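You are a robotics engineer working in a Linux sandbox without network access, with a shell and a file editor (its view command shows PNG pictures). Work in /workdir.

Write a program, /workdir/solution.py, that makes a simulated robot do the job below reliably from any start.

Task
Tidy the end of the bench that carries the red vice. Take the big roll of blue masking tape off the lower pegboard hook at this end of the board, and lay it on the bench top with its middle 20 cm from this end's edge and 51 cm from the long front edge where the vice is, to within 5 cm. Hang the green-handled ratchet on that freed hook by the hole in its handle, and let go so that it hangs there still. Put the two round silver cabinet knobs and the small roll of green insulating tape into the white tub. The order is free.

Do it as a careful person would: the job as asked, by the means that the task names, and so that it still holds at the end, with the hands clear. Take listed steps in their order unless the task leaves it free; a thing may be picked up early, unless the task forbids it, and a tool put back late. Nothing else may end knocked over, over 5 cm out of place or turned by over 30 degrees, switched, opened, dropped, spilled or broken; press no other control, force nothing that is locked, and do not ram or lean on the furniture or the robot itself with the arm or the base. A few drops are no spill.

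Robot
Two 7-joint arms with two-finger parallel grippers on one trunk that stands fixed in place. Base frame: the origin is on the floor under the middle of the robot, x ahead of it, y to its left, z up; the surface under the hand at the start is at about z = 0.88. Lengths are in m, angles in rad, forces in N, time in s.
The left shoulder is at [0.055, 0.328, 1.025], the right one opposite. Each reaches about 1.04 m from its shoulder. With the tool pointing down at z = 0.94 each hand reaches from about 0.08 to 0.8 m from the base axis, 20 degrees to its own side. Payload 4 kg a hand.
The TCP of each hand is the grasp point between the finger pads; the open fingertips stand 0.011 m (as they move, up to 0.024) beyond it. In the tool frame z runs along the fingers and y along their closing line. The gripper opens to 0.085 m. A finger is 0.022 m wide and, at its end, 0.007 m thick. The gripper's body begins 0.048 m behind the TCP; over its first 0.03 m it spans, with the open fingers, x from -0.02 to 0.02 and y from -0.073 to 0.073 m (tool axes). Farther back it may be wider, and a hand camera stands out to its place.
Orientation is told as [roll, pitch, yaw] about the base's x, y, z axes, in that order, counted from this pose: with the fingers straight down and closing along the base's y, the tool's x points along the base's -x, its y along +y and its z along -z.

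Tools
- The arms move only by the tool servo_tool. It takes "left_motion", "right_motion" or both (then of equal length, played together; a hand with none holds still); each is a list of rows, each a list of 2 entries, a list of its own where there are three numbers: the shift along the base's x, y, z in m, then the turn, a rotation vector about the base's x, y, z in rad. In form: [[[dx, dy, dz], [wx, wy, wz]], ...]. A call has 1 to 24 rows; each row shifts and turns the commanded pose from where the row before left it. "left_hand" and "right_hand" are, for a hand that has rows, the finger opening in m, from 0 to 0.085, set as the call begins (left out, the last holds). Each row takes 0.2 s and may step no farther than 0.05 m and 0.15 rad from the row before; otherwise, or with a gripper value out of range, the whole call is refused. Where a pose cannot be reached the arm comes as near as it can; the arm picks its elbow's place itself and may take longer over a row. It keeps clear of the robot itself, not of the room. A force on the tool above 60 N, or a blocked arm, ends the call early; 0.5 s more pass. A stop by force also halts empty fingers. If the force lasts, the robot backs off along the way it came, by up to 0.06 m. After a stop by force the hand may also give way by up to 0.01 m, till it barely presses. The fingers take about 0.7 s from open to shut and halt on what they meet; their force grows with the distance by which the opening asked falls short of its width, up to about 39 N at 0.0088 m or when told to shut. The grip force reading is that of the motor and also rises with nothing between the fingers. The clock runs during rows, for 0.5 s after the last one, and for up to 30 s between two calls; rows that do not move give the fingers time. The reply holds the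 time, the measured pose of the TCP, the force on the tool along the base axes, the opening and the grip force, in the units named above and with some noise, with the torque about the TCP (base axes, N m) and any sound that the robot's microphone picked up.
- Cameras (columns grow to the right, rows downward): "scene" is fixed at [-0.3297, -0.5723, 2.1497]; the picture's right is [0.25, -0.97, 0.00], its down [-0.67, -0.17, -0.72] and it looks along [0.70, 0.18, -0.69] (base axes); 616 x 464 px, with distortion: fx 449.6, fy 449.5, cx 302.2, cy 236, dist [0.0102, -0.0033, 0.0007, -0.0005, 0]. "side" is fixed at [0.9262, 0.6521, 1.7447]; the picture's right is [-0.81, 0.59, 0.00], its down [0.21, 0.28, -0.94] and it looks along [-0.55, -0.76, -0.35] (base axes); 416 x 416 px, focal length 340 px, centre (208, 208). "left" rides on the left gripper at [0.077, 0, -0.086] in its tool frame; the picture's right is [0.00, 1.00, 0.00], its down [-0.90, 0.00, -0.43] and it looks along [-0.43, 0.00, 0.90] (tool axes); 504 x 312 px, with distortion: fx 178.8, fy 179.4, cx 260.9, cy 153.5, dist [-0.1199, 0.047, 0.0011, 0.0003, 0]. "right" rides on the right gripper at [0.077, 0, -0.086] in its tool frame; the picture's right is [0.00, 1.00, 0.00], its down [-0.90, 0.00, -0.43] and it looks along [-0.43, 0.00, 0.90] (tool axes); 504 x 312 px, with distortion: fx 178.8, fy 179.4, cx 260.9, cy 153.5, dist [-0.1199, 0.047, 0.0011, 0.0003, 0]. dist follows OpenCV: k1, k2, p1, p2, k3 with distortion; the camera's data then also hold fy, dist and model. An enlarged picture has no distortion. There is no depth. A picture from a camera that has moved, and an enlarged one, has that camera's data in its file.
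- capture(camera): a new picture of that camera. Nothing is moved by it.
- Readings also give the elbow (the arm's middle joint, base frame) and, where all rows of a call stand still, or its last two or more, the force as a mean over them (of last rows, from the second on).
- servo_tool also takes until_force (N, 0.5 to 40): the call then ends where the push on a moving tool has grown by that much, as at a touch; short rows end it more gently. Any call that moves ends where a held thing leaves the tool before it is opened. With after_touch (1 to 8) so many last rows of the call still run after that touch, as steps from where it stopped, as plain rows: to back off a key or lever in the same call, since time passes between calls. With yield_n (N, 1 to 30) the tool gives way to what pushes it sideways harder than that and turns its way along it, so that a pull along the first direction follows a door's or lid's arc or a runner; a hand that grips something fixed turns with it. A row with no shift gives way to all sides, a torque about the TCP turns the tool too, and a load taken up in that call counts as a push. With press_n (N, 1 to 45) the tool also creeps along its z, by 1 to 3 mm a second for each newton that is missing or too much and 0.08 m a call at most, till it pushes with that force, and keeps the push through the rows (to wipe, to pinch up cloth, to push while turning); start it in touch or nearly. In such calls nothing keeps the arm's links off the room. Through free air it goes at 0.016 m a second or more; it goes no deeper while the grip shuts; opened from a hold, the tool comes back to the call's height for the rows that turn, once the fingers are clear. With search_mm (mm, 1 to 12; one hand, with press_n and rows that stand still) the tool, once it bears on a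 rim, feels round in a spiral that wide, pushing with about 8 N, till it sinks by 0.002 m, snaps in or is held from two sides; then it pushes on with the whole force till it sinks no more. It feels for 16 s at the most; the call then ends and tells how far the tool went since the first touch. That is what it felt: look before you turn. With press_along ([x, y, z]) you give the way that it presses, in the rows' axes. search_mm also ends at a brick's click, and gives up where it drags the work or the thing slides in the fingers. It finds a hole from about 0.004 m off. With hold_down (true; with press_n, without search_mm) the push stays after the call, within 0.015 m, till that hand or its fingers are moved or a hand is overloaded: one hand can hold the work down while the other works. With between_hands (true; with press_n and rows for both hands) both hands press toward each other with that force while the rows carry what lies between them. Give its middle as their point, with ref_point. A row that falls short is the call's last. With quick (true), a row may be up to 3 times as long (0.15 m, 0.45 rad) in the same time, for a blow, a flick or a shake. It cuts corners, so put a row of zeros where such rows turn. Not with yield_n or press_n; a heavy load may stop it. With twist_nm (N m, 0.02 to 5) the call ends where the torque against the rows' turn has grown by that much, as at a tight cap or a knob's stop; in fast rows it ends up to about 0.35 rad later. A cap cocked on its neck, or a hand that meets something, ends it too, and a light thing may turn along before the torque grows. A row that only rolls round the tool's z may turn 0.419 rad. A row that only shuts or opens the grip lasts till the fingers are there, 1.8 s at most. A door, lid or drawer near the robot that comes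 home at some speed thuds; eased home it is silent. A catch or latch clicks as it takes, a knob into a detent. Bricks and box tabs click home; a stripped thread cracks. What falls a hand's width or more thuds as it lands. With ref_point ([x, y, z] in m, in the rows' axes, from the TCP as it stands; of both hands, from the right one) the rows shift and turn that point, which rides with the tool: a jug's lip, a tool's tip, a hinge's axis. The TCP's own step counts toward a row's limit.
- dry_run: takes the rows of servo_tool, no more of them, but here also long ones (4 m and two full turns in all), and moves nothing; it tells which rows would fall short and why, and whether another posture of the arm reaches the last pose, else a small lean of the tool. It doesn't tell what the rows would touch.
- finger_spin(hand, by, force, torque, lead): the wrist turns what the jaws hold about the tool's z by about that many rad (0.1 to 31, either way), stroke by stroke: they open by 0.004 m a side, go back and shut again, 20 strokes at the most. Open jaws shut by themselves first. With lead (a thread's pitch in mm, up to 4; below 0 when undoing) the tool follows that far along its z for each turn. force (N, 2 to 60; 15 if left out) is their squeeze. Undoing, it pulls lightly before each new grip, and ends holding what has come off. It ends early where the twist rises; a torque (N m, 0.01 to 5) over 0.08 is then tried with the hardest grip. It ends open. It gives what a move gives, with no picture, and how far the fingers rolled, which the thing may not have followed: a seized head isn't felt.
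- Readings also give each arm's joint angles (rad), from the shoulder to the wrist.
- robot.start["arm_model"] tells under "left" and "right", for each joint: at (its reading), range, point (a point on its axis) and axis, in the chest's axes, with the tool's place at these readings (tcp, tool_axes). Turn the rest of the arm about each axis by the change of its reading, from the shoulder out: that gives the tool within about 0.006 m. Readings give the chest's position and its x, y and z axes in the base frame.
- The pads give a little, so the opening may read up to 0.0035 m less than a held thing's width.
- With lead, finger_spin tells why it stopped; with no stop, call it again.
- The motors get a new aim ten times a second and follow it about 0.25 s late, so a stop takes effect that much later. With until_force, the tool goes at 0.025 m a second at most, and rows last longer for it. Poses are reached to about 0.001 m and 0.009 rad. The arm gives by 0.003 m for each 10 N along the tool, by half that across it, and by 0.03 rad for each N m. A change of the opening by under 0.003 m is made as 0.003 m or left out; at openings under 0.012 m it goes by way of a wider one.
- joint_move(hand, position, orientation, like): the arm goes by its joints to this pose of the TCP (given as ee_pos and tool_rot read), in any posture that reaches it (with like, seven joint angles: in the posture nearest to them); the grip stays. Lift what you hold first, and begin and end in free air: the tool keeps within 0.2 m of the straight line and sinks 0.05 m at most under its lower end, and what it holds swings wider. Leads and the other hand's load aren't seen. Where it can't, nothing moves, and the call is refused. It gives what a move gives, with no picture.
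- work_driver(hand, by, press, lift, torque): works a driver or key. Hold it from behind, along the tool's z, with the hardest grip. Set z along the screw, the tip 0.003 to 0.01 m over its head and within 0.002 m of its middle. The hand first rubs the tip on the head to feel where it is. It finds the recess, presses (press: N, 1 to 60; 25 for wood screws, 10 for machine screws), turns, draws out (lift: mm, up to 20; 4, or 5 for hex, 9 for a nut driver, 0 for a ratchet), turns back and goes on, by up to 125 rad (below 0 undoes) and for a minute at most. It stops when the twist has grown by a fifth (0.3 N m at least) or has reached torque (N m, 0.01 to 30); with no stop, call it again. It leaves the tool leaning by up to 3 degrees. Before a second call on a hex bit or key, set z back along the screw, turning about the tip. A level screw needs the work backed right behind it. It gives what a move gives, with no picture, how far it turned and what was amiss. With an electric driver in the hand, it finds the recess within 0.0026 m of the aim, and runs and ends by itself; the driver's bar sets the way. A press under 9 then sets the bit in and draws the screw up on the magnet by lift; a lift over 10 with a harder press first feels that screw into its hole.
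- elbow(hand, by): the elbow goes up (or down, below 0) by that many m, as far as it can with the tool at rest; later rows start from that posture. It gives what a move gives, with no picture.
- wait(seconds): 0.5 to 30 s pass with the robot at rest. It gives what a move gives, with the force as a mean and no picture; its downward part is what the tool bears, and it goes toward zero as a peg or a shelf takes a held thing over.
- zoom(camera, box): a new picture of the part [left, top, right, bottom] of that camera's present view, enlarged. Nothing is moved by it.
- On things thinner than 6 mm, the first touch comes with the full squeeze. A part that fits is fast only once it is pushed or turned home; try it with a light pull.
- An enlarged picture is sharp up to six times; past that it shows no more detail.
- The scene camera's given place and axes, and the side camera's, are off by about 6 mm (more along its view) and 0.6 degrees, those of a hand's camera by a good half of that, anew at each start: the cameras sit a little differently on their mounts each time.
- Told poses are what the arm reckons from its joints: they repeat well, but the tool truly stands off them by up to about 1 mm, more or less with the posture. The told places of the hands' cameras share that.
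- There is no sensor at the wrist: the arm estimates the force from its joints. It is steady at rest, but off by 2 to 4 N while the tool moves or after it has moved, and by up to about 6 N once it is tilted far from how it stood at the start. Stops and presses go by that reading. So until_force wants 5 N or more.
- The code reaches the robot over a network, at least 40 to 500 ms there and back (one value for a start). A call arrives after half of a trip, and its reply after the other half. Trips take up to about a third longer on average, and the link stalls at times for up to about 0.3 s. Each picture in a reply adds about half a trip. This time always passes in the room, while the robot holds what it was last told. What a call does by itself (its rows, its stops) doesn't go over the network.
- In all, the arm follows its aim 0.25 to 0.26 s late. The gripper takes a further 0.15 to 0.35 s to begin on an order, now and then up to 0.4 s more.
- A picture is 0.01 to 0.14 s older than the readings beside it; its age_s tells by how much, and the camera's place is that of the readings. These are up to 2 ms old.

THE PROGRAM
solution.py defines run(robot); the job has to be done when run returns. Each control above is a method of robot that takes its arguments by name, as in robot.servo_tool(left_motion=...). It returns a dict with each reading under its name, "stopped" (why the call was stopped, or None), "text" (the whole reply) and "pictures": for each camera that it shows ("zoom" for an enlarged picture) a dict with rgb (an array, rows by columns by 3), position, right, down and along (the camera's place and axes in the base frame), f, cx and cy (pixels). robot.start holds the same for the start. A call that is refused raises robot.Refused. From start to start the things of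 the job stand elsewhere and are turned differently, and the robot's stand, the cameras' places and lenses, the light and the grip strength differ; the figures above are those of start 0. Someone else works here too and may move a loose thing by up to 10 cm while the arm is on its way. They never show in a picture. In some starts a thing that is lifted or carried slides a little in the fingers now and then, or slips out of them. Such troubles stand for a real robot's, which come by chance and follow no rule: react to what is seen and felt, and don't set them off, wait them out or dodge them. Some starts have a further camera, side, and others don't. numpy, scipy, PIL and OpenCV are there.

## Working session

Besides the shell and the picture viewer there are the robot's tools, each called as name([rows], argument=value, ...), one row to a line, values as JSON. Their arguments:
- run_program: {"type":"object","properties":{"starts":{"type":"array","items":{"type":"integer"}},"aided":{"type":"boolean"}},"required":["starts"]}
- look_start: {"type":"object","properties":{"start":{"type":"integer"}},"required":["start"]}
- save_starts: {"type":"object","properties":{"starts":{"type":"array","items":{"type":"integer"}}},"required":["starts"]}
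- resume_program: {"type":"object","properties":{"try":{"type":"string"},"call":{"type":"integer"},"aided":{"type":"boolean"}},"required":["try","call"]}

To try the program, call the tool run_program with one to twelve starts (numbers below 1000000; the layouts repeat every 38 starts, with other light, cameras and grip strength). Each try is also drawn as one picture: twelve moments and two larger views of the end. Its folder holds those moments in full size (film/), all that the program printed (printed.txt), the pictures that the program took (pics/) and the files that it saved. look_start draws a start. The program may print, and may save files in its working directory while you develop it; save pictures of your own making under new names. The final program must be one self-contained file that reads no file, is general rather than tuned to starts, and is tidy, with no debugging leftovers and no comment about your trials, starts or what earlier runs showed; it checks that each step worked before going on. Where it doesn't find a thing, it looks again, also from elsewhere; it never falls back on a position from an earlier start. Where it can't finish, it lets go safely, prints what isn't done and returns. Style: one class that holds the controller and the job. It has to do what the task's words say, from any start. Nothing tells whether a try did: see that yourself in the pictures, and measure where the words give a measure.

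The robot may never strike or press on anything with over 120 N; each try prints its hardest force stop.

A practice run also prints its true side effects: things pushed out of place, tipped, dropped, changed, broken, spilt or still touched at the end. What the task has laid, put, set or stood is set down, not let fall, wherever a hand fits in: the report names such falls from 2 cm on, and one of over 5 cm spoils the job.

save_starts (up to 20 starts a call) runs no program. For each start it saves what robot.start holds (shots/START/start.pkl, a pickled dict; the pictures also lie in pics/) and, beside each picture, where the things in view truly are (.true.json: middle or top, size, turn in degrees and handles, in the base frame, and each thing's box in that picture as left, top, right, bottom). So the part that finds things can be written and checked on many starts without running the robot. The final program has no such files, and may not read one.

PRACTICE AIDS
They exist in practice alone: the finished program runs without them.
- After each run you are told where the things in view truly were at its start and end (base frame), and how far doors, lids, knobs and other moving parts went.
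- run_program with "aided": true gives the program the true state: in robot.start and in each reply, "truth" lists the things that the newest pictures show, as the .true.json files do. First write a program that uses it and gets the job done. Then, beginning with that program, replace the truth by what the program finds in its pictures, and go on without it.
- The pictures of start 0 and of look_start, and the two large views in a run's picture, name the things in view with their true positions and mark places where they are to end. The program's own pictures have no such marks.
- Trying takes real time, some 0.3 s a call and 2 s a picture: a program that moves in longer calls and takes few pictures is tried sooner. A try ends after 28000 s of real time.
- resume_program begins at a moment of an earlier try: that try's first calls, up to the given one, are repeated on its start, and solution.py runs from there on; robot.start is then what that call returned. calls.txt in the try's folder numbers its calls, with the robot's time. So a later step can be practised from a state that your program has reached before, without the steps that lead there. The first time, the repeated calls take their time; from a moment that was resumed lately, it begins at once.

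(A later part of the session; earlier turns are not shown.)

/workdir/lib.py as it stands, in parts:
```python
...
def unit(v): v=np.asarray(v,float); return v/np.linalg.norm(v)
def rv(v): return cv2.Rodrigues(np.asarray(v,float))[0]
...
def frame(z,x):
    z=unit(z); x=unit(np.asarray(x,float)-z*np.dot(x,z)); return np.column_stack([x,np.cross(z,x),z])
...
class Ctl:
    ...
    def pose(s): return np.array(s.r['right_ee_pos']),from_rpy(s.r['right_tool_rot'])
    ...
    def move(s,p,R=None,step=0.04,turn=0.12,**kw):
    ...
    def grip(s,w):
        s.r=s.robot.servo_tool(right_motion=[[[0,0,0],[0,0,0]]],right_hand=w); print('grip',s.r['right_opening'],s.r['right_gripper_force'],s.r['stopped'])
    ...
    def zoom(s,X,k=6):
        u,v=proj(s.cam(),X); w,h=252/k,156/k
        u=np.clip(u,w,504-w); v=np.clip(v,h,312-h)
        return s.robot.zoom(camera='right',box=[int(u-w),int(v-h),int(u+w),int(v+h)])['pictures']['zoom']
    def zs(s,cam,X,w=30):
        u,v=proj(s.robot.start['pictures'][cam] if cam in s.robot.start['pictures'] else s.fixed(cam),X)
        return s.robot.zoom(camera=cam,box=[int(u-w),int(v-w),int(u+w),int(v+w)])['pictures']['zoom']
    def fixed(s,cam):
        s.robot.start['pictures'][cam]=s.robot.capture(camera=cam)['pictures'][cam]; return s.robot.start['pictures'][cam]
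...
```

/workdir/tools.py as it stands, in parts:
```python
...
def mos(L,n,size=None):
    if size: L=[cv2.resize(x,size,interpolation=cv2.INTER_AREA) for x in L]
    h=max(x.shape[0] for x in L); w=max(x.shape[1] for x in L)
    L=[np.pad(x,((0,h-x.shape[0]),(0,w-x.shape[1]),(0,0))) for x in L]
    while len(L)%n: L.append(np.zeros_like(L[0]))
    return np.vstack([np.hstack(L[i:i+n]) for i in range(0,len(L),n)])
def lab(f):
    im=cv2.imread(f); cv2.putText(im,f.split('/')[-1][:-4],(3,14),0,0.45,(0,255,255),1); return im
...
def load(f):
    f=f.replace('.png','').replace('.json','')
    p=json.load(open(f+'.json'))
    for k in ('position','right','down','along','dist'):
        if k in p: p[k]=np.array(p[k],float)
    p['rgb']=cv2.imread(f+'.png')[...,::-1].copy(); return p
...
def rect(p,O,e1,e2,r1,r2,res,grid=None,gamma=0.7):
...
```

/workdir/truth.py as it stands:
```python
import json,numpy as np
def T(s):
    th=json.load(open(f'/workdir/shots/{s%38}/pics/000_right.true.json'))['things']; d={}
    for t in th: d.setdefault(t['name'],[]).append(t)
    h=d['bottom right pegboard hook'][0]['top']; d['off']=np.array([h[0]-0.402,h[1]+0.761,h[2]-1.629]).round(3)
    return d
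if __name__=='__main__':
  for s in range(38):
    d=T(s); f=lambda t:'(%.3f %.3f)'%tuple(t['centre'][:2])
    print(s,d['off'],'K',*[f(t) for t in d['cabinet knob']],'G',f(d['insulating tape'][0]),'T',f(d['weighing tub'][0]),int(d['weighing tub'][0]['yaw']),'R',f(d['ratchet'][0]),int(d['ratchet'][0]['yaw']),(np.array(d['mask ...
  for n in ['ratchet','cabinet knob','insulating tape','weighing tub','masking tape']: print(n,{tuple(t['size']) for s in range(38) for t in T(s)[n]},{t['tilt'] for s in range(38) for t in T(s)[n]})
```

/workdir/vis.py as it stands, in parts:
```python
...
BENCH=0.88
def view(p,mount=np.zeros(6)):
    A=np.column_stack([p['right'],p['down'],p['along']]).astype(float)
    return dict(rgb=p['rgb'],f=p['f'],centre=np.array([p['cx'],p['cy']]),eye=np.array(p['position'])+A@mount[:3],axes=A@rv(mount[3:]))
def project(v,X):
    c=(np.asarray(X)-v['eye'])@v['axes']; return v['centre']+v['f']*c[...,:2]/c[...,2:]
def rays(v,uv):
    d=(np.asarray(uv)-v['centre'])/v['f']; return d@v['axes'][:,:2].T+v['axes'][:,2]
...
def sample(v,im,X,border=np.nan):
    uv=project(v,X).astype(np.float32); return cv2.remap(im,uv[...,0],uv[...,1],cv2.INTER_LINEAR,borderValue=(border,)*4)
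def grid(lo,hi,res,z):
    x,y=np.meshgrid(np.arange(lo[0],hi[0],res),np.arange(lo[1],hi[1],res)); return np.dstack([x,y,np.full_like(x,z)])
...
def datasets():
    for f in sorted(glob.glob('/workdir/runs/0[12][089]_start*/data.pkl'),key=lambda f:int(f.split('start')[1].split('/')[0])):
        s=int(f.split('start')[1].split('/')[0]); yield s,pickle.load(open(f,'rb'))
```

View /workdir/view/a.png

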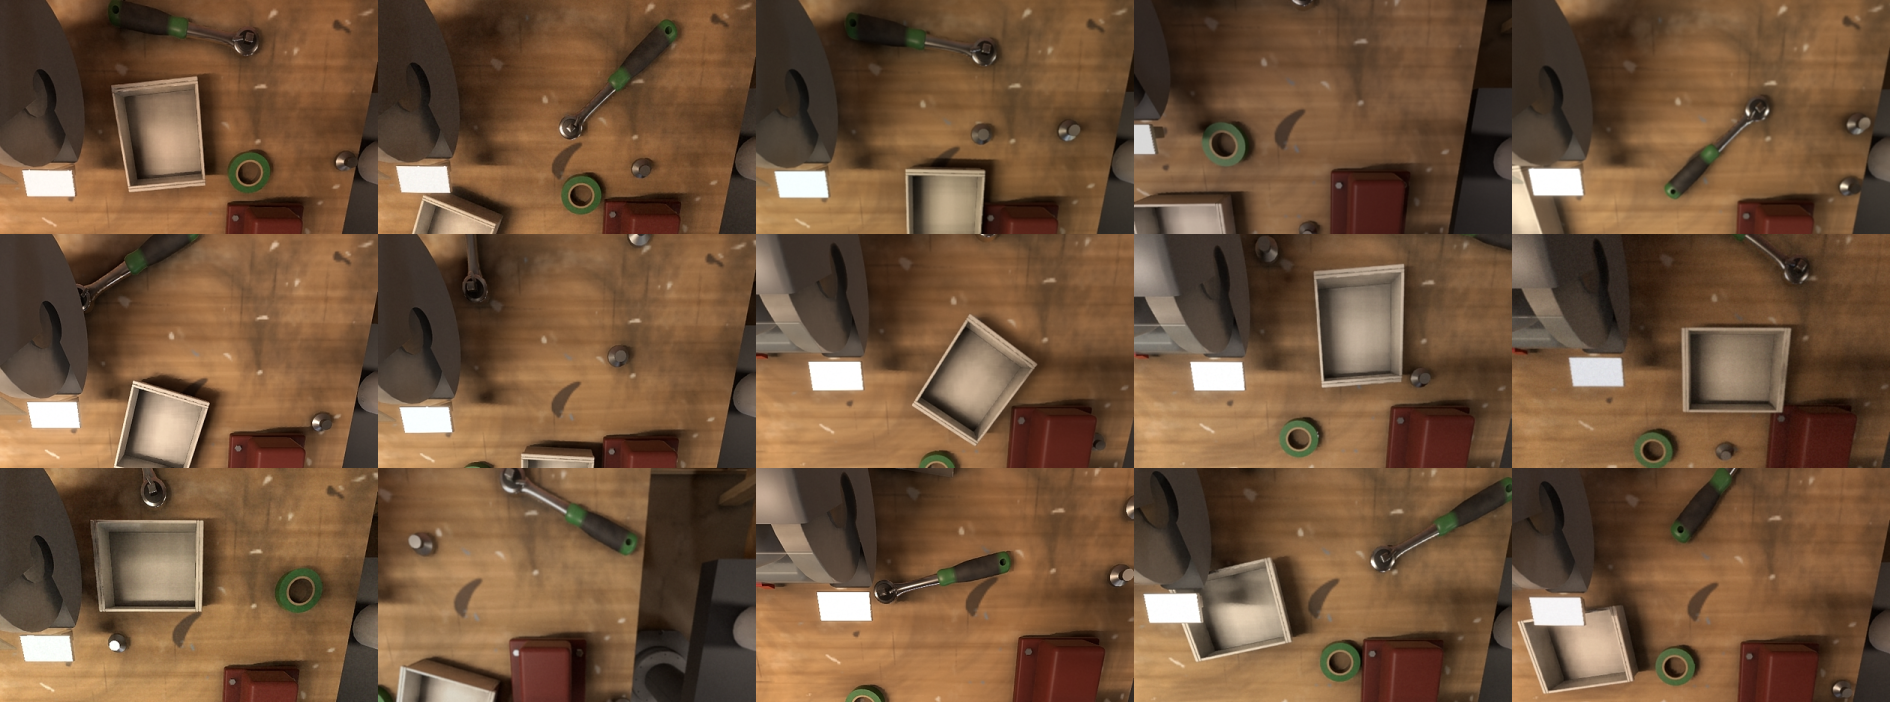

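```bash
cd /workdir && cat runs/020_start1/calls.txt | tr '\n' ';'; ls runs/020_start1/film runs/020_start1/pics | tr '\n' ' '; python3 - <<'E'
from tools import *
F=sorted(glob.glob('runs/020_start1/film/*.png'))[:8]
Z=sorted(glob.glob('runs/020_start1/pics/*zoom.png'))
cv2.imwrite('view/a.png',np.vstack([mos([lab(f) for f in F],4,(378,284)),mos([(255*(lab(f)/255.)**0.7).astype('uint8') for f in Z],3)]))
E
```

```text
1 2.8 s servo_tool;2 7.2 s servo_tool;3 7.4 s zoom;4 10.7 s servo_tool;5 10.8 s zoom;6 13.6 s servo_tool;7 13.8 s zoom;8 15.8 s servo_tool;9 16.0 s zoom;10 17.4 s servo_tool;11 18.8 s servo_tool;12 18.9 s zoom;13 19.2 s zoom;14 21.4 s servo_tool;15 23.6 s servo_tool;16 25.9 s servo_tool;17 31.0 s servo_tool;18 33.3 s servo_tool;19 34.6 s servo_tool;20 34.8 s capture;runs/020_start1/film: 00_0s.png 01_7s.png 02_7s.png 03_14s.png 04_14s.png 05_19s.png 06_19s.png 07_26s.png 08_26s.png 09_31s.png 10_31s.png 11_35s.png  runs/020_start1/pics: 000_left.json 000_left.png 000_right.json 000_right.png 000_scene.json 000_scene.png 000_side.json 000_side.png 004_zoom.json 004_zoom.png 006_zoom.json 006_zoom.png 009_zoom.json 009_zoom.png 011_zoom.json 011_zoom.png 015_zoom.json 015_zoom.png 016_zoom.json 016_zoom.png 025_left.json 025_left.png 
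```

View /workdir/view/a.png

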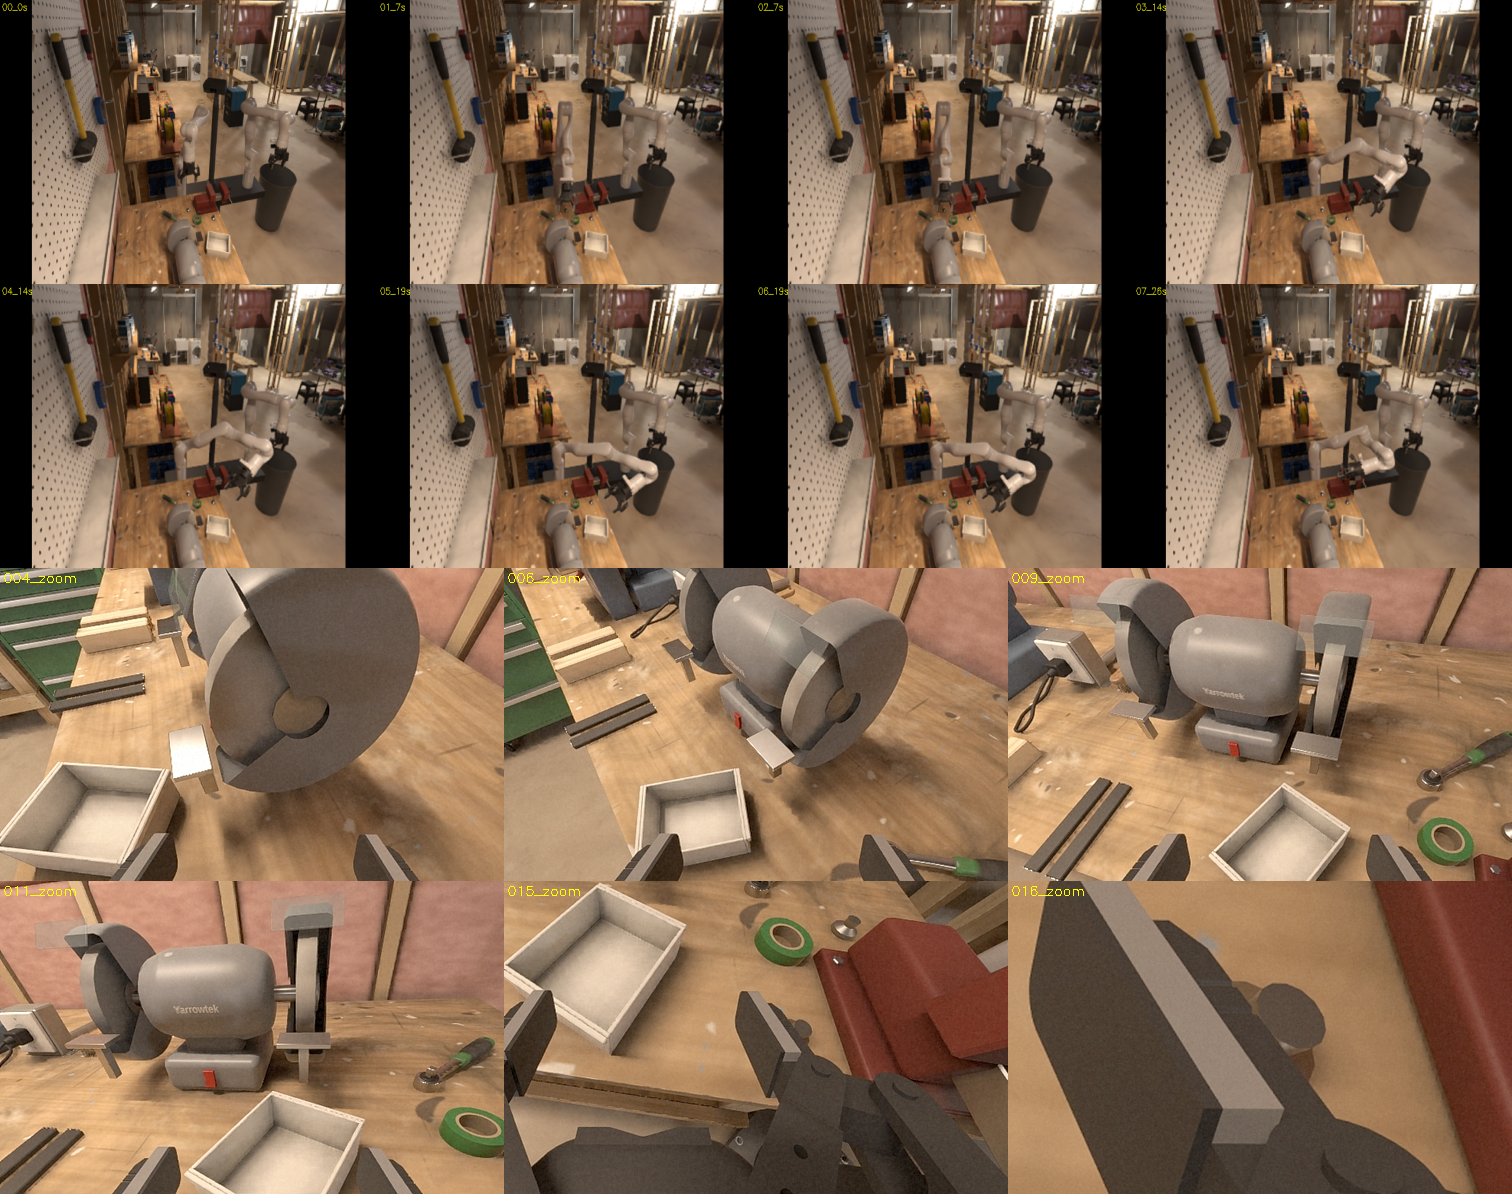

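```bash
cd /workdir
cat > t.py <<'E'
from vis import *
from tools import load
M=pickle.load(open('mounts.pkl','rb'))
V={n:view(load('runs/020_start1/pics/%s_zoom'%n),M[1]) for n in ('004','006','009','011','015')}
D=dict(datasets())
for i in range(10): V['s%d'%i]=view(D[0]['survey'][i],M[0])
def tri(**o):
    A=np.zeros((3,3)); b=np.zeros(3)
    for n,uv in o.items():
        v=V[n.strip('_')]; d=unit(rays(v,uv)); m=np.eye(3)-np.outer(d,d); A+=m; b+=m@v['eye']
    X=np.linalg.solve(A,b); print(X.round(3),[np.abs(project(V[n.strip('_')],X)-uv).max().round(1) for n,uv in o.items()])
if __name__=='__main__':
    tri(_009=(333,188),_011=(331,165),_004=(173,208),s5=(101,263))
    tri(_009=(282,183),_011=(277,164),_004=(170,163))
    tri(_009=(330,169),_011=(328,152),_004=(211,197),s5=(101,228))
    print('shield'); tri(_009=(366,52),_011=(343,23)); tri(_009=(368,77),_011=(347,48)); tri(_009=(289,72),_011=(270,50)); tri(_009=(291,48),_011=(272,20))
    print('base'); tri(_009=(275,194),_011=(263,210)); tri(_009=(188,180),_011=(169,205))
    print('vice'); tri(s1=(161,105),s2=(311,107)); tri(s1=(272,107),s5=(403,270)); tri(s1=(168,95),s2=(357,97));tri(s1=(247,95),s2=(434,97)); tri(s1=(134,222),s2=(337,227)); tri(s1=(270,223),s2=(475,225)); tri(s1=(135,266),s2=(335,267)); tri(s1=(268,267),s2=(470,268))
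    L=[cv2.resize((255*(V[n]['rgb'][...,::-1]/255.)**0.7).astype('uint8'),None,fx=1.5,fy=1.5) for n in ('009','011','s1','s4')]
    cv2.imwrite('view/a.png',mos(L,2))
E
cp t.py shape.py; python3 t.py
```

```text
[ 0.599 -0.316  0.982] [np.float64(2.5), np.float64(3.1), np.float64(2.5), np.float64(1.1)]
[ 0.66  -0.316  0.979] [np.float64(1.9), np.float64(1.1), np.float64(2.3)]
[ 0.602 -0.348  0.981] [np.float64(2.4), np.float64(0.5), np.float64(1.9), np.float64(6.3)]
shield
[ 0.596 -0.393  1.097] [np.float64(0.7), np.float64(0.7)]
[ 0.589 -0.39   1.076] [np.float64(0.2), np.float64(0.2)]
[ 0.669 -0.374  1.081] [np.float64(0.0), np.float64(0.0)]
[ 0.665 -0.369  1.104] [np.float64(0.7), np.float64(0.8)]
base
[ 0.694 -0.38   0.872] [np.float64(1.0), np.float64(1.1)]
[ 0.841 -0.352  0.896] [np.float64(1.3), np.float64(1.6)]
vice
[ 0.401 -0.282  0.877] [np.float64(0.3), np.float64(0.3)]
[ 0.28  -0.28   0.884] [np.float64(0.8), np.float64(0.8)]
[ 0.374 -0.277  0.957] [np.float64(0.2), np.float64(0.2)]
[ 0.306 -0.278  0.952] [np.float64(0.3), np.float64(0.3)]
[ 0.395 -0.175  1.009] [np.float64(1.4), np.float64(1.4)]
[ 0.286 -0.177  1.01 ] [np.float64(0.1), np.float64(0.1)]
[ 0.395 -0.142  1.015] [np.float64(0.6), np.float64(0.6)]
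[ 0.287 -0.142  1.017] [np.float64(0.5), np.float64(0.5)]
```

```bash
cd /workdir && cat > t.py <<'E'
from shape import *
def box(lo,hi):
    c=np.array(list(itertools.product(*zip(lo,hi)))); return [(c[i],c[j]) for i in range(8) for j in range(i) if (c[i]!=c[j]).sum()==1]
def cyl(x0,x1,y,z,r):
    a=np.linspace(0,2*np.pi,33); P=lambda x:[np.array([x,y+r*np.cos(t),z+r*np.sin(t)]) for t in a]
    return [(p,q) for x in (x0,x1) for p,q in zip(P(x),P(x)[1:])]
S=box((.28,-.282,.88),(.40,-.11,.895))+box((.305,-.28,.88),(.375,-.175,.96))+box((.285,-.178,.93),(.395,-.105,1.02))+box((.26,-.11,.89),(.42,.03,.97))
S+=cyl(.607,.653,-.43,1.005,.095)+cyl(.887,.933,-.43,1.005,.095)+cyl(.685,.855,-.43,1.005,.062)+box((.695,-.51,.88),(.845,-.35,.935))
S+=box((.60,-.35,.972),(.66,-.314,.984))+box((.593,-.385,1.07),(.667,-.34,1.105))+box((.622,-.34,.935),(.638,-.322,.98))
V['s3']=V['s3']; L=[]
for n in ('004','009','011','s4','s9','s1','s2','s3','015'):
    im=cv2.resize((255*(V[n]['rgb'][...,::-1]/255.)**0.7).astype('uint8'),None,fx=1.25,fy=1.25)
    for a,b in S:
        if min((a-V[n]['eye'])@V[n]['axes'][:,2],(b-V[n]['eye'])@V[n]['axes'][:,2])>0.03:
            cv2.line(im,*[tuple(int(k) for k in project(V[n],p)*1.25) for p in (a,b)],(0,255,255),1)
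    L.append(im)
cv2.imwrite('view/a.png',mos(L,3))
E
python3 t.py
```

```text
(no output)
```

View /workdir/view/a.png

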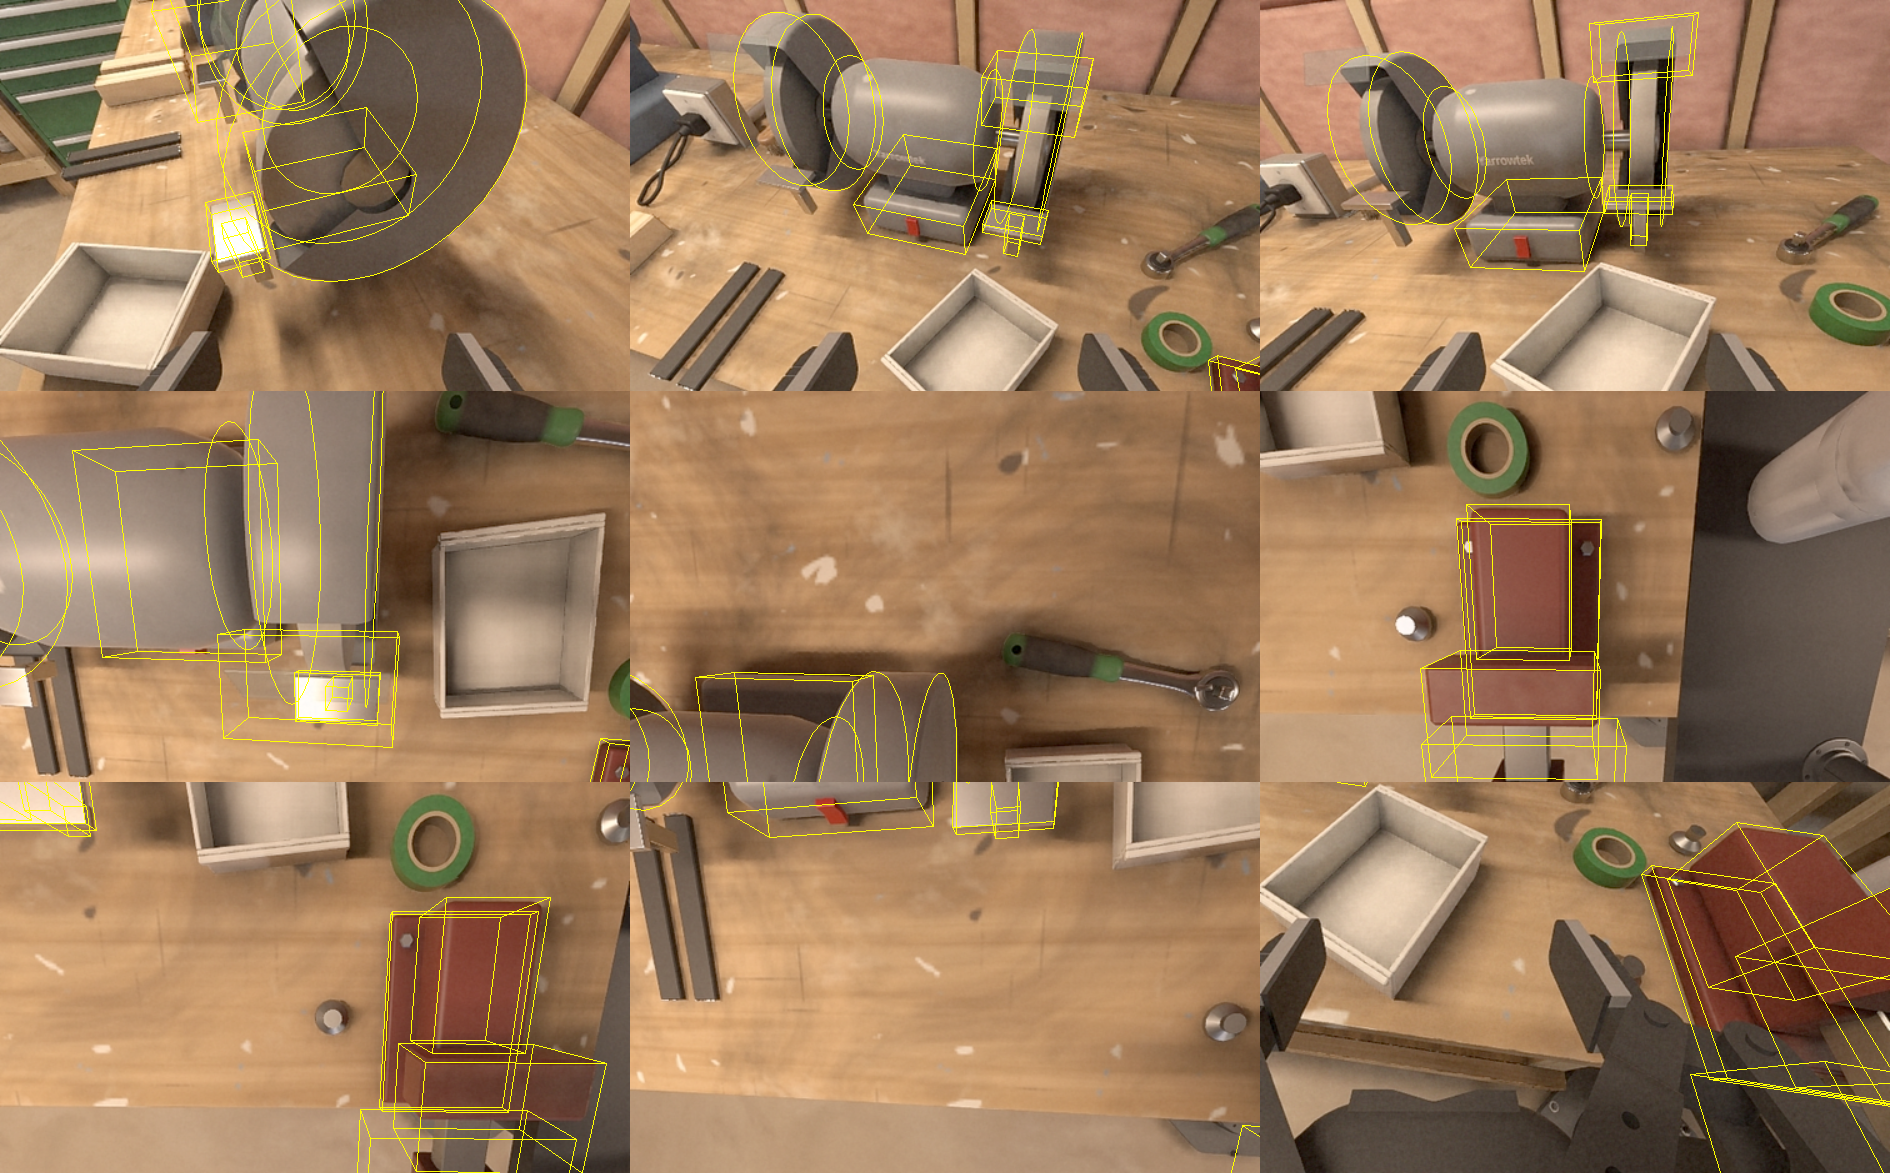

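```bash
cd /workdir
cat > e.py <<'E'
def station(eye,target,xdir):
    a=frame(np.asarray(target,float)-eye,xdir)@rv([0,np.radians(8),0])
    return np.asarray(eye)-a@[0.077,0,-0.086],a
def run(robot):
    c=Ctl(robot); c.quiet=True; out=[]
    pic=robot.start['pictures']['scene']; P=np.array([0.5,-0.3,1.2]); d=pic['position']-P; d[2]*=0.6
    R=frame(np.cross(d,np.cross(d,[0,0,1])),-d); c.move(P,R,step=0.05)
    for wd in (0.016,0.05,0.085):
        c.grip(wd); z=c.zs('scene',P-0.05*R[:,2],45); z['pose']=c.pose(); out.append(z)
    c.move(P,R@rv([0,0,np.pi/2]).T,right_hand=0.016); z=c.zs('scene',P-0.1*R[:,2],70); z['pose']=c.pose(); out.append(z)
    p,R=station(np.array([.345,-.52,1.0]),[.345,-.33,.93],(0,0,1))
    c.move([0.4,-0.45,1.2],frame([0,0,-1],[0,1,0]),step=0.05)
    pickle.dump(out,open('shape.pkl','wb'))
    out.append(c.zs('scene',[.451,-.172,.892],12)); c.fixed('side'); out.append(c.zs('side',[.345,-.33,.892],12))
    pickle.dump(out,open('shape.pkl','wb'))
E
cat lib.py e.py > solution.py
```

```text
(no output)
```

run_program(starts=[1], aided=true)

```text
start 1: the program ran to its end; ended at 16 s after 13 calls; force stops 0; side effects: none; picture: runs/021_start1/film.png
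truly, at the start (base frame, m): masking tape middle [0.402, -0.794, 1.591], turned -11.0 degrees; ratchet middle [0.396, -0.448, 0.896], turned 44.0 degrees; bottom right pegboard hook top [0.402, -0.761, 1.629], turned 180.0 degrees; insulating tape middle [0.438, -0.289, 0.889], turned -11.0 degrees; weighing tub inside top [0.643, -0.212, 0.883], turned -114.0 degrees; cabinet knob middle [0.345, -0.33, 0.892], turned -28.0 degrees; cabinet knob middle [0.451, -0.172, 0.892], turned -45.0 degrees; vice jaw middle [0.34, -0.097, 0.958], slid to 0.0 (shut 0.0, open 0.064); weighing tub middle [0.643, -0.212, 0.905], turned -114.0 degrees; vice screw handle middle [0.316, -0.007, 0.93], turned to 0.0 degrees (shut 0.0, open 3840.0); bench grinder wheels middle [0.77, -0.43, 1.005], turned to 0.0 degrees (shut 0.0, open 180.0)
truly, at the end (base frame, m): masking tape middle [0.402, -0.794, 1.591], turned -11.0 degrees; ratchet middle [0.396, -0.448, 0.896], turned 44.0 degrees; bottom right pegboard hook top [0.402, -0.761, 1.629], turned 180.0 degrees; insulating tape middle [0.438, -0.289, 0.889], turned -11.0 degrees; weighing tub inside top [0.643, -0.212, 0.883], turned -114.0 degrees; cabinet knob middle [0.345, -0.33, 0.892], turned -28.0 degrees; cabinet knob middle [0.451, -0.172, 0.892], turned -45.0 degrees; vice screw handle middle [0.316, -0.007, 0.93], turned to 0.0 degrees (shut 0.0, open 3840.0); bench grinder wheels middle [0.77, -0.43, 1.005], turned to 0.0 degrees (shut 0.0, open 180.0); vice jaw middle [0.34, -0.097, 0.958], slid to 0.0 (shut 0.0, open 0.064); weighing tub middle [0.643, -0.212, 0.905], turned -114.0 degrees
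truly, parts that move: vice jaw slides from 0 (shut) to 64 (open) mm: 0 at the start, 0 to 0 on the way, 0 at the end; vice screw handle turns from 0 (shut) to 3840 (open) degrees: 0 at the start, 0 to 0 on the way, 0 at the end; bench grinder wheels turns from 0 (shut) to 180 (open) degrees: 0 at the start, 0 to 0 on the way, 0 at the end; bench grinder switch turns from -7 (shut) to 7 (open) degrees: -7 at the start, -7 to -7 on the way, -7 at the end
grip 0.0164 0.0 None
grip 0.0504 0.0 None
grip 0.0851 0.0 None
```

```bash
cd /workdir && cat > t.py <<'E'
from vis import *
from tools import rect
o=pickle.load(open(sorted(glob.glob('runs/*/shape.pkl'))[-1],'rb')); L=[]
for p in o[:3]:
    t,R=p['pose']; L.append(rect(p,t,R[:,1],R[:,2],(-0.09,0.09),(-0.13,0.04),0.0004,0.01,0.55))
t,R=o[3]['pose']; L.append(rect(o[3],t,R[:,0],R[:,2],(-0.09,0.11),(-0.24,0.04),0.00066,0.02,0.55))
for p,X in zip(o[4:],([.451,-.172,.88],[.345,-.33,.88])): print(p['position']); L.append(rect(p,X,p['right'],[0,0,-1],(-0.04,0.04),(-0.05,0.025),0.00018,0.01,0.6))
cv2.imwrite('view/a.png',mos(L,3))
E
python3 t.py
```

```text
[ 1.3744 -0.5863  1.9128]
[1.3963 0.3396 1.5602]
```

View /workdir/view/a.png

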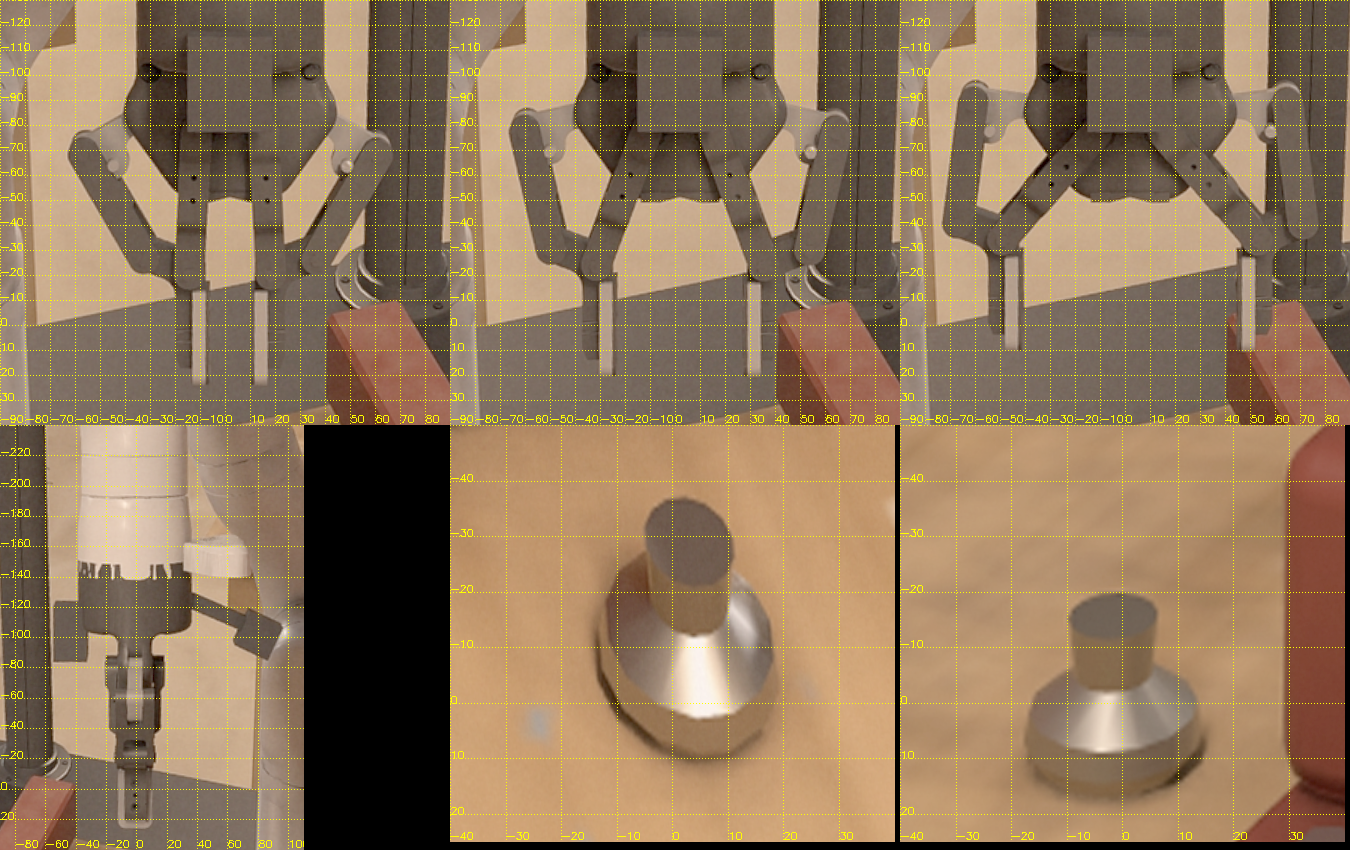

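```bash
cd /workdir
cat > per.py <<'E'
from vis import *
# fixtures relative to the bench corner: (kind, centre, half sizes)
def bx(lo,hi): lo,hi=np.array(lo),np.array(hi); return ('box',(lo+hi)/2,(hi-lo)/2)
C0=np.array([.2,-.11,.88])
FIX=[bx((.28,-.282,.88),(.40,-.11,.895)),bx((.305,-.28,.88),(.375,-.175,.96)),bx((.285,-.178,.93),(.395,-.105,1.02)),bx((.26,-.11,.89),(.42,.03,.97)),
 bx((.695,-.51,.88),(.845,-.35,.935)),bx((.60,-.35,.972),(.66,-.314,.984)),bx((.593,-.385,1.07),(.667,-.352,1.105)),bx((.622,-.34,.935),(.638,-.322,.98)),
 ('cyl',np.array([.63,-.43,1.005]),np.array([.023,.095,.095])),('cyl',np.array([.91,-.43,1.005]),np.array([.03,.12,.12])),('cyl',np.array([.77,-.43,1.005]),np.array([.085,.062,.062]))]
def outline(k,c,h):
    if k=='box': return c+h*np.array(list(itertools.product((-1,1),repeat=3)))
    a=np.linspace(0,2*np.pi,24); return c+h*np.array([(s,np.cos(t),np.sin(t)) for s in(-1,1) for t in a])
def ramp(x,a,b): return np.clip((x-a)/(b-a),0,1)
def wood_colour(pics):
    px=np.log(np.vstack([p['rgb'][::4,::4].reshape(-1,3) for p in pics])+6.0)
    warm=px[:,0]-px[:,2]; px=px[(warm>np.median(warm))&(px[:,0]>np.median(px[:,0]))]
    c=np.median(px-px[:,:1],axis=0); return c-[0,-0.36,-0.82]
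def prep(p,mount,cast,corner=None):
    v=view(p,mount); L=(np.log(cv2.GaussianBlur(p['rgb'].astype(np.float32),(0,0),0.7)+6)-cast).astype(np.float32)
    free=np.ones(L.shape[:2],np.float32)
    if corner is not None:
        for k,c,h in FIX:
            X=outline(k,c-C0+corner,h+0.002)
            if ((X-v['eye'])@v['axes'][:,2]).min()>0.02: cv2.fillConvexPoly(free,cv2.convexHull(project(v,X).astype(np.int32)),0)
    v['log']=L; v['free']=free; return v
def corner_of(V):
    G=grid((0.0,-0.75),(0.75,0.1),0.002,BENCH); out=[]
    S=np.array([sample(v,2*v['log'][...,0]-v['log'][...,2],G) for v in V])
    import warnings
    with warnings.catch_warnings():
        warnings.simplefilter('ignore')
        a=np.nanmean(np.clip(S[:,:,3:]-S[:,:,:-3],-0.3,0.3),axis=0)[75:290]; a=np.nan_to_num(a).mean(0)
        i=np.argmax(np.convolve(a,[1,1,1],'same')); x=G[0,i,0]+0.003
        b=np.nanmean(np.clip(S[:,:-3]-S[:,3:],-0.3,0.3),axis=0)[:,i+5:]; b=np.nan_to_num(b).mean(1)
        j=np.argmax(np.convolve(b,[1,1,1],'same')); y=G[j,0,1]+0.003
    return np.array([x,y,BENCH]),(a[i],np.delete(a,range(i-4,i+5)).max(),b[j],np.delete(b,range(j-4,j+5)).max())
def cues(L,name,res):
    r,g,b=L[...,0],L[...,1],L[...,2]
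    if name=='green': return ramp(g-np.maximum(r,b),-0.05,0.2)
    if name=='blue': return ramp(b-np.maximum(r,g),-0.05,0.2)
    if name=='grey': return ramp(r-b,0.65,0.4)*ramp(g-r,0.1,0)*ramp(g-r,-0.5,-0.35)
    if name=='dark': return ramp(g,4.35,3.95)*ramp(g-r,0.1,0)*ramp(r-b,0.75,0.5)
    if name=='pale': return ramp(r-b,0.65,0.4)*ramp(g-r,0.1,0)*ramp(g,3.7,4.3)
    if name=='edge':
        d=(cv2.Sobel(L,cv2.CV_32F,1,0)+1j*cv2.Sobel(L,cv2.CV_32F,0,1))/8
        return (d*d).sum(2)/((abs(d)**2).sum(2)+(0.02*res/0.001)**2*3)
def disc(u,v,a,b): r=np.hypot(u,v); return (r>=a)&(r<b)
def rect(u,v,u0,u1,hv): return (u>=u0)&(u<u1)&(abs(v)<hv)
def ring(u,v,r,w=0.0008): return np.exp(-0.5*((np.hypot(u,v)-r)/w)**2)*np.exp(2j*np.arctan2(v,u))
def frame_(u,v,a,b,w=0.0008): return np.exp(-0.5*((abs(u)-a)/w)**2)*(abs(v)<b)+0j-np.exp(-0.5*((abs(v)-b)/w)**2)*(abs(u)<a)
MODELS={
 'tape':(0.036,0,[('green',0.019,1,lambda u,v:disc(u,v,0.020,0.030)),('green',0.019,-0.7,lambda u,v:disc(u,v,0.012,0.0195)),('green',0.019,-0.3,lambda u,v:disc(u,v,0.032,0.036))]),
 'knob':(0.025,0,[('grey',0.012,0.4,lambda u,v:disc(u,v,0,0.015)),('grey',0.006,-0.4,lambda u,v:disc(u,v,0.019,0.024)),('edge',0.025,0.5,lambda u,v:ring(u,v,0.008)),('edge',0.007,0.5,lambda u,v:ring(u,v,0.0158))]),
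 'tub':(0.095,np.pi,[('pale',0.05,0.7,lambda u,v:rect(u,v,-0.065,0.065,0.055)&~rect(u,v,-0.057,0.057,0.047)),('pale',0.05,-0.5,lambda u,v:rect(u,v,-0.072,0.072,0.062)&~rect(u,v,-0.065,0.065,0.055)),('edge',0.05,0.4,lambda u,v:frame_(u,v,0.065,0.055)),('edge',0.05,0.2,lambda u,v:frame_(u,v,0.059,0.049))]),
 'ratchet':(0.11,2*np.pi,[('green',0.016,0.25,lambda u,v:rect(u,v,-0.098,-0.083,0.012)),('green',0.016,0.35,lambda u,v:rect(u,v,-0.0215,0.0035,0.0105)),('green',0.016,-0.3,lambda u,v:rect(u,v,-0.105,0.012,0.02)&~rect(u,v,-0.1,0.0035,0.0115)),('dark',0.014,0.3,lambda u,v:rect(u,v,-0.08,-0.025,0.013)),('edge',0.011,0.3,lambda u,v:ring(u-0.083,v,0.0163)),('edge',0.011,0.2,lambda u,v:-np.exp(-0.5*((abs(v)-0.007)/0.001)**2)*rect(u,v,0.006,0.06,0.02)+0j)]),
}
def match(V,kind,lo,hi,res,angles=None):
    reach,period,layers=MODELS[kind]; maps={}
    for name,z,_,_ in layers:
        if (name,z) in maps: continue
        G=grid(np.array(lo)-reach,np.array(hi)+reach,res,BENCH+z); num=0; den=0
        for v in V:
            d=G-v['eye']; w=(d[...,2]**2/(d*d).sum(2))**6*cv2.erode(sample(v,v['free'],G,0),np.ones((3,3)))
            num=num+w*cues(sample(v,v['log'],G,0),name,res); den=den+w
        maps[name,z]=(num/(den+1e-4),np.minimum(den/1e-3,1).astype(np.float32))
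    n=int(round(reach/res)); k=np.arange(-n,n+1)*res; X,Y=np.meshgrid(k,k)
    if angles is None: angles=np.arange(0,period,0.07) if period else [0.]
    best=None; F=lambda m,K: cv2.filter2D(m.astype(np.float32),-1,K.astype(np.float32))[n:-n,n:-n]
    for a in angles:
        u,v=X*np.cos(a)+Y*np.sin(a),Y*np.cos(a)-X*np.sin(a); S=0
        for name,z,wt,shape in layers:
            K=shape(u,v); m,seen=maps[name,z]; K=K/abs(K).sum()
            if name=='edge': K=K*np.exp(2j*a); s=F(m.real,K.real)+F(m.imag,K.imag)
            else: s=F(m,K)
            S=S+wt*s/np.maximum(F(seen,abs(K)),0.6)
        if best is None: best,ang=S,np.full(S.shape,a)
        else: ang[S>best]=a; best=np.maximum(best,S)
    return best,ang,G[n:-n,n:-n,:2]
def peaks(best,ang,G,n,apart):
    out=[]; best=best.copy()
    for _ in range(n):
        i=np.unravel_index(best.argmax(),best.shape); out.append((best[i],G[i],ang[i])); best[np.linalg.norm(G-G[i],axis=2)<apart]=-1
    return out
NAME={'tape':'insulating tape','knob':'cabinet knob','tub':'weighing tub','ratchet':'ratchet'}
if __name__=='__main__':
    import time
    M=pickle.load(open('mounts.pkl','rb'))
    for s,d in datasets():
        t0=time.time(); cast=wood_colour(d['survey']); t=T(s)
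        c,q=corner_of([prep(p,M[s],cast) for p in d['survey']]); print(s,'corner',((c-C0-t['off'])[:2]*1000).round(0),np.round(q,2),'cast',cast.round(2))
        V=[prep(p,M[s],cast,c) for p in d['survey']]; txt=''
        for kind in MODELS:
            P=peaks(*match(V,kind,c[:2]+[0,-0.66],c[:2]+[0.66,0],0.002),3 if kind=='knob' else 2,0.03 if kind=='knob' else 0.07)
            txt+=' '+kind+' '+' '.join('%.2f(%d)'%(sc,1000*min(np.linalg.norm(xy-x['centre'][:2]) for x in t[NAME[kind]])) for sc,xy,a in P)
        print('    ',txt,'%.1fs'%(time.time()-t0))
E
python3 per.py
```

```text
0 corner [1. 1.] [0.29 0.07 0.19 0.11] cast [ 0.   -0.03 -0.03]
      tape 0.82(0) 0.11(259) knob 0.91(2) 0.77(1) 0.59(226) tub 0.91(3) 0.39(98) ratchet 0.95(2) 0.64(102) 25.7s
1 corner [ 1. -1.] [0.3  0.05 0.18 0.09] cast [ 0.   -0.01 -0.01]
      tape 0.79(0) 0.14(224) knob 1.01(1) 0.89(1) 0.64(127) tub 0.92(4) 0.32(68) ratchet 1.02(1) 0.63(100) 22.9s
2 corner [ 1. -1.] [0.3  0.07 0.15 0.12] cast [0.   0.04 0.04]
      tape 0.77(2) 0.11(386) knob 0.92(0) 0.80(0) 0.62(105) tub 0.94(5) 0.31(115) ratchet 0.92(2) 0.66(101) 21.7s
3 corner [-1. -1.] [0.3  0.07 0.17 0.13] cast [0.   0.04 0.14]
      tape 0.71(0) 0.16(215) knob 0.90(0) 0.81(1) 0.60(204) tub 0.96(4) 0.35(65) ratchet 0.79(2) 0.58(100) 24.3s
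4 corner [-1. -1.] [0.3  0.06 0.17 0.08] cast [0.   0.05 0.08]
      tape 0.72(0) 0.12(197) knob 0.81(1) 0.77(1) 0.59(548) tub 0.99(4) 0.43(66) ratchet 1.01(0) 0.64(100) 23.5s
5 corner [-1. -1.] [0.3  0.04 0.17 0.08] cast [0.   0.03 0.08]
      tape 0.75(1) 0.14(416) knob 0.99(1) 0.81(2) 0.55(529) tub 0.87(6) 0.29(98) ratchet 1.01(1) 0.64(101) 22.6s
7 corner [1. 1.] [0.3  0.06 0.15 0.08] cast [0.   0.04 0.08]
      tape 0.71(1) 0.15(440) knob 0.89(1) 0.80(2) 0.69(221) tub 0.91(4) 0.41(66) ratchet 1.02(0) 0.64(96) 26.1s
8 corner [1. 1.] [0.3  0.05 0.26 0.12] cast [0.   0.03 0.07]
      tape 0.77(0) 0.12(419) knob 0.84(0) 0.66(138) 0.61(0) tub 0.91(5) 0.28(398) ratchet 0.97(0) 0.67(98) 25.3s
10 corner [ 1. -1.] [0.3  0.09 0.25 0.13] cast [0.   0.07 0.15]
      tape 0.78(0) 0.14(395) knob 0.89(1) 0.75(1) 0.61(99) tub 0.82(5) 0.34(106) ratchet 1.00(0) 0.64(97) 26.6s
12 corner [ 1. -1.] [0.3  0.08 0.26 0.11] cast [0.   0.02 0.04]
      tape 0.74(1) 0.12(338) knob 0.95(1) 0.81(0) 0.58(340) tub 0.94(6) 0.37(63) ratchet 0.91(1) 0.55(98) 24.6s
13 corner [ 1. -1.] [0.3  0.08 0.19 0.09] cast [0.   0.07 0.08]
      tape 0.84(1) 0.17(408) knob 1.00(1) 0.94(1) 0.64(179) tub 0.93(4) 0.47(66) ratchet 0.97(2) 0.58(101) 26.5s
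15 corner [   1. -179.] [0.26 0.1  0.06 0.05] cast [0.   0.08 0.17]
      tape 0.14(472) 0.00(406) knob 1.05(1) 0.57(149) 0.48(96) tub 0.34(340) 0.29(288) ratchet 0.63(1) 0.45(98) 25.0s
17 corner [-1. -1.] [0.3  0.06 0.26 0.09] cast [0.   0.   0.01]
      tape 0.74(1) 0.13(290) knob 0.89(0) 0.88(0) 0.58(415) tub 0.77(6) 0.50(64) ratchet 1.01(1) 0.62(99) 23.8s
20 corner [-1.  1.] [0.29 0.06 0.23 0.09] cast [0.   0.06 0.12]
      tape 0.79(0) 0.15(287) knob 0.78(1) 0.66(1) 0.62(220) tub 0.96(4) 0.31(73) ratchet 1.01(2) 0.65(101) 24.9s
22 corner [-1. -1.] [0.3  0.06 0.23 0.11] cast [0.   0.01 0.04]
      tape 0.79(1) 0.12(212) knob 0.92(2) 0.75(1) 0.66(170) tub 0.87(4) 0.28(96) ratchet 1.05(1) 0.67(99) 22.2s
```

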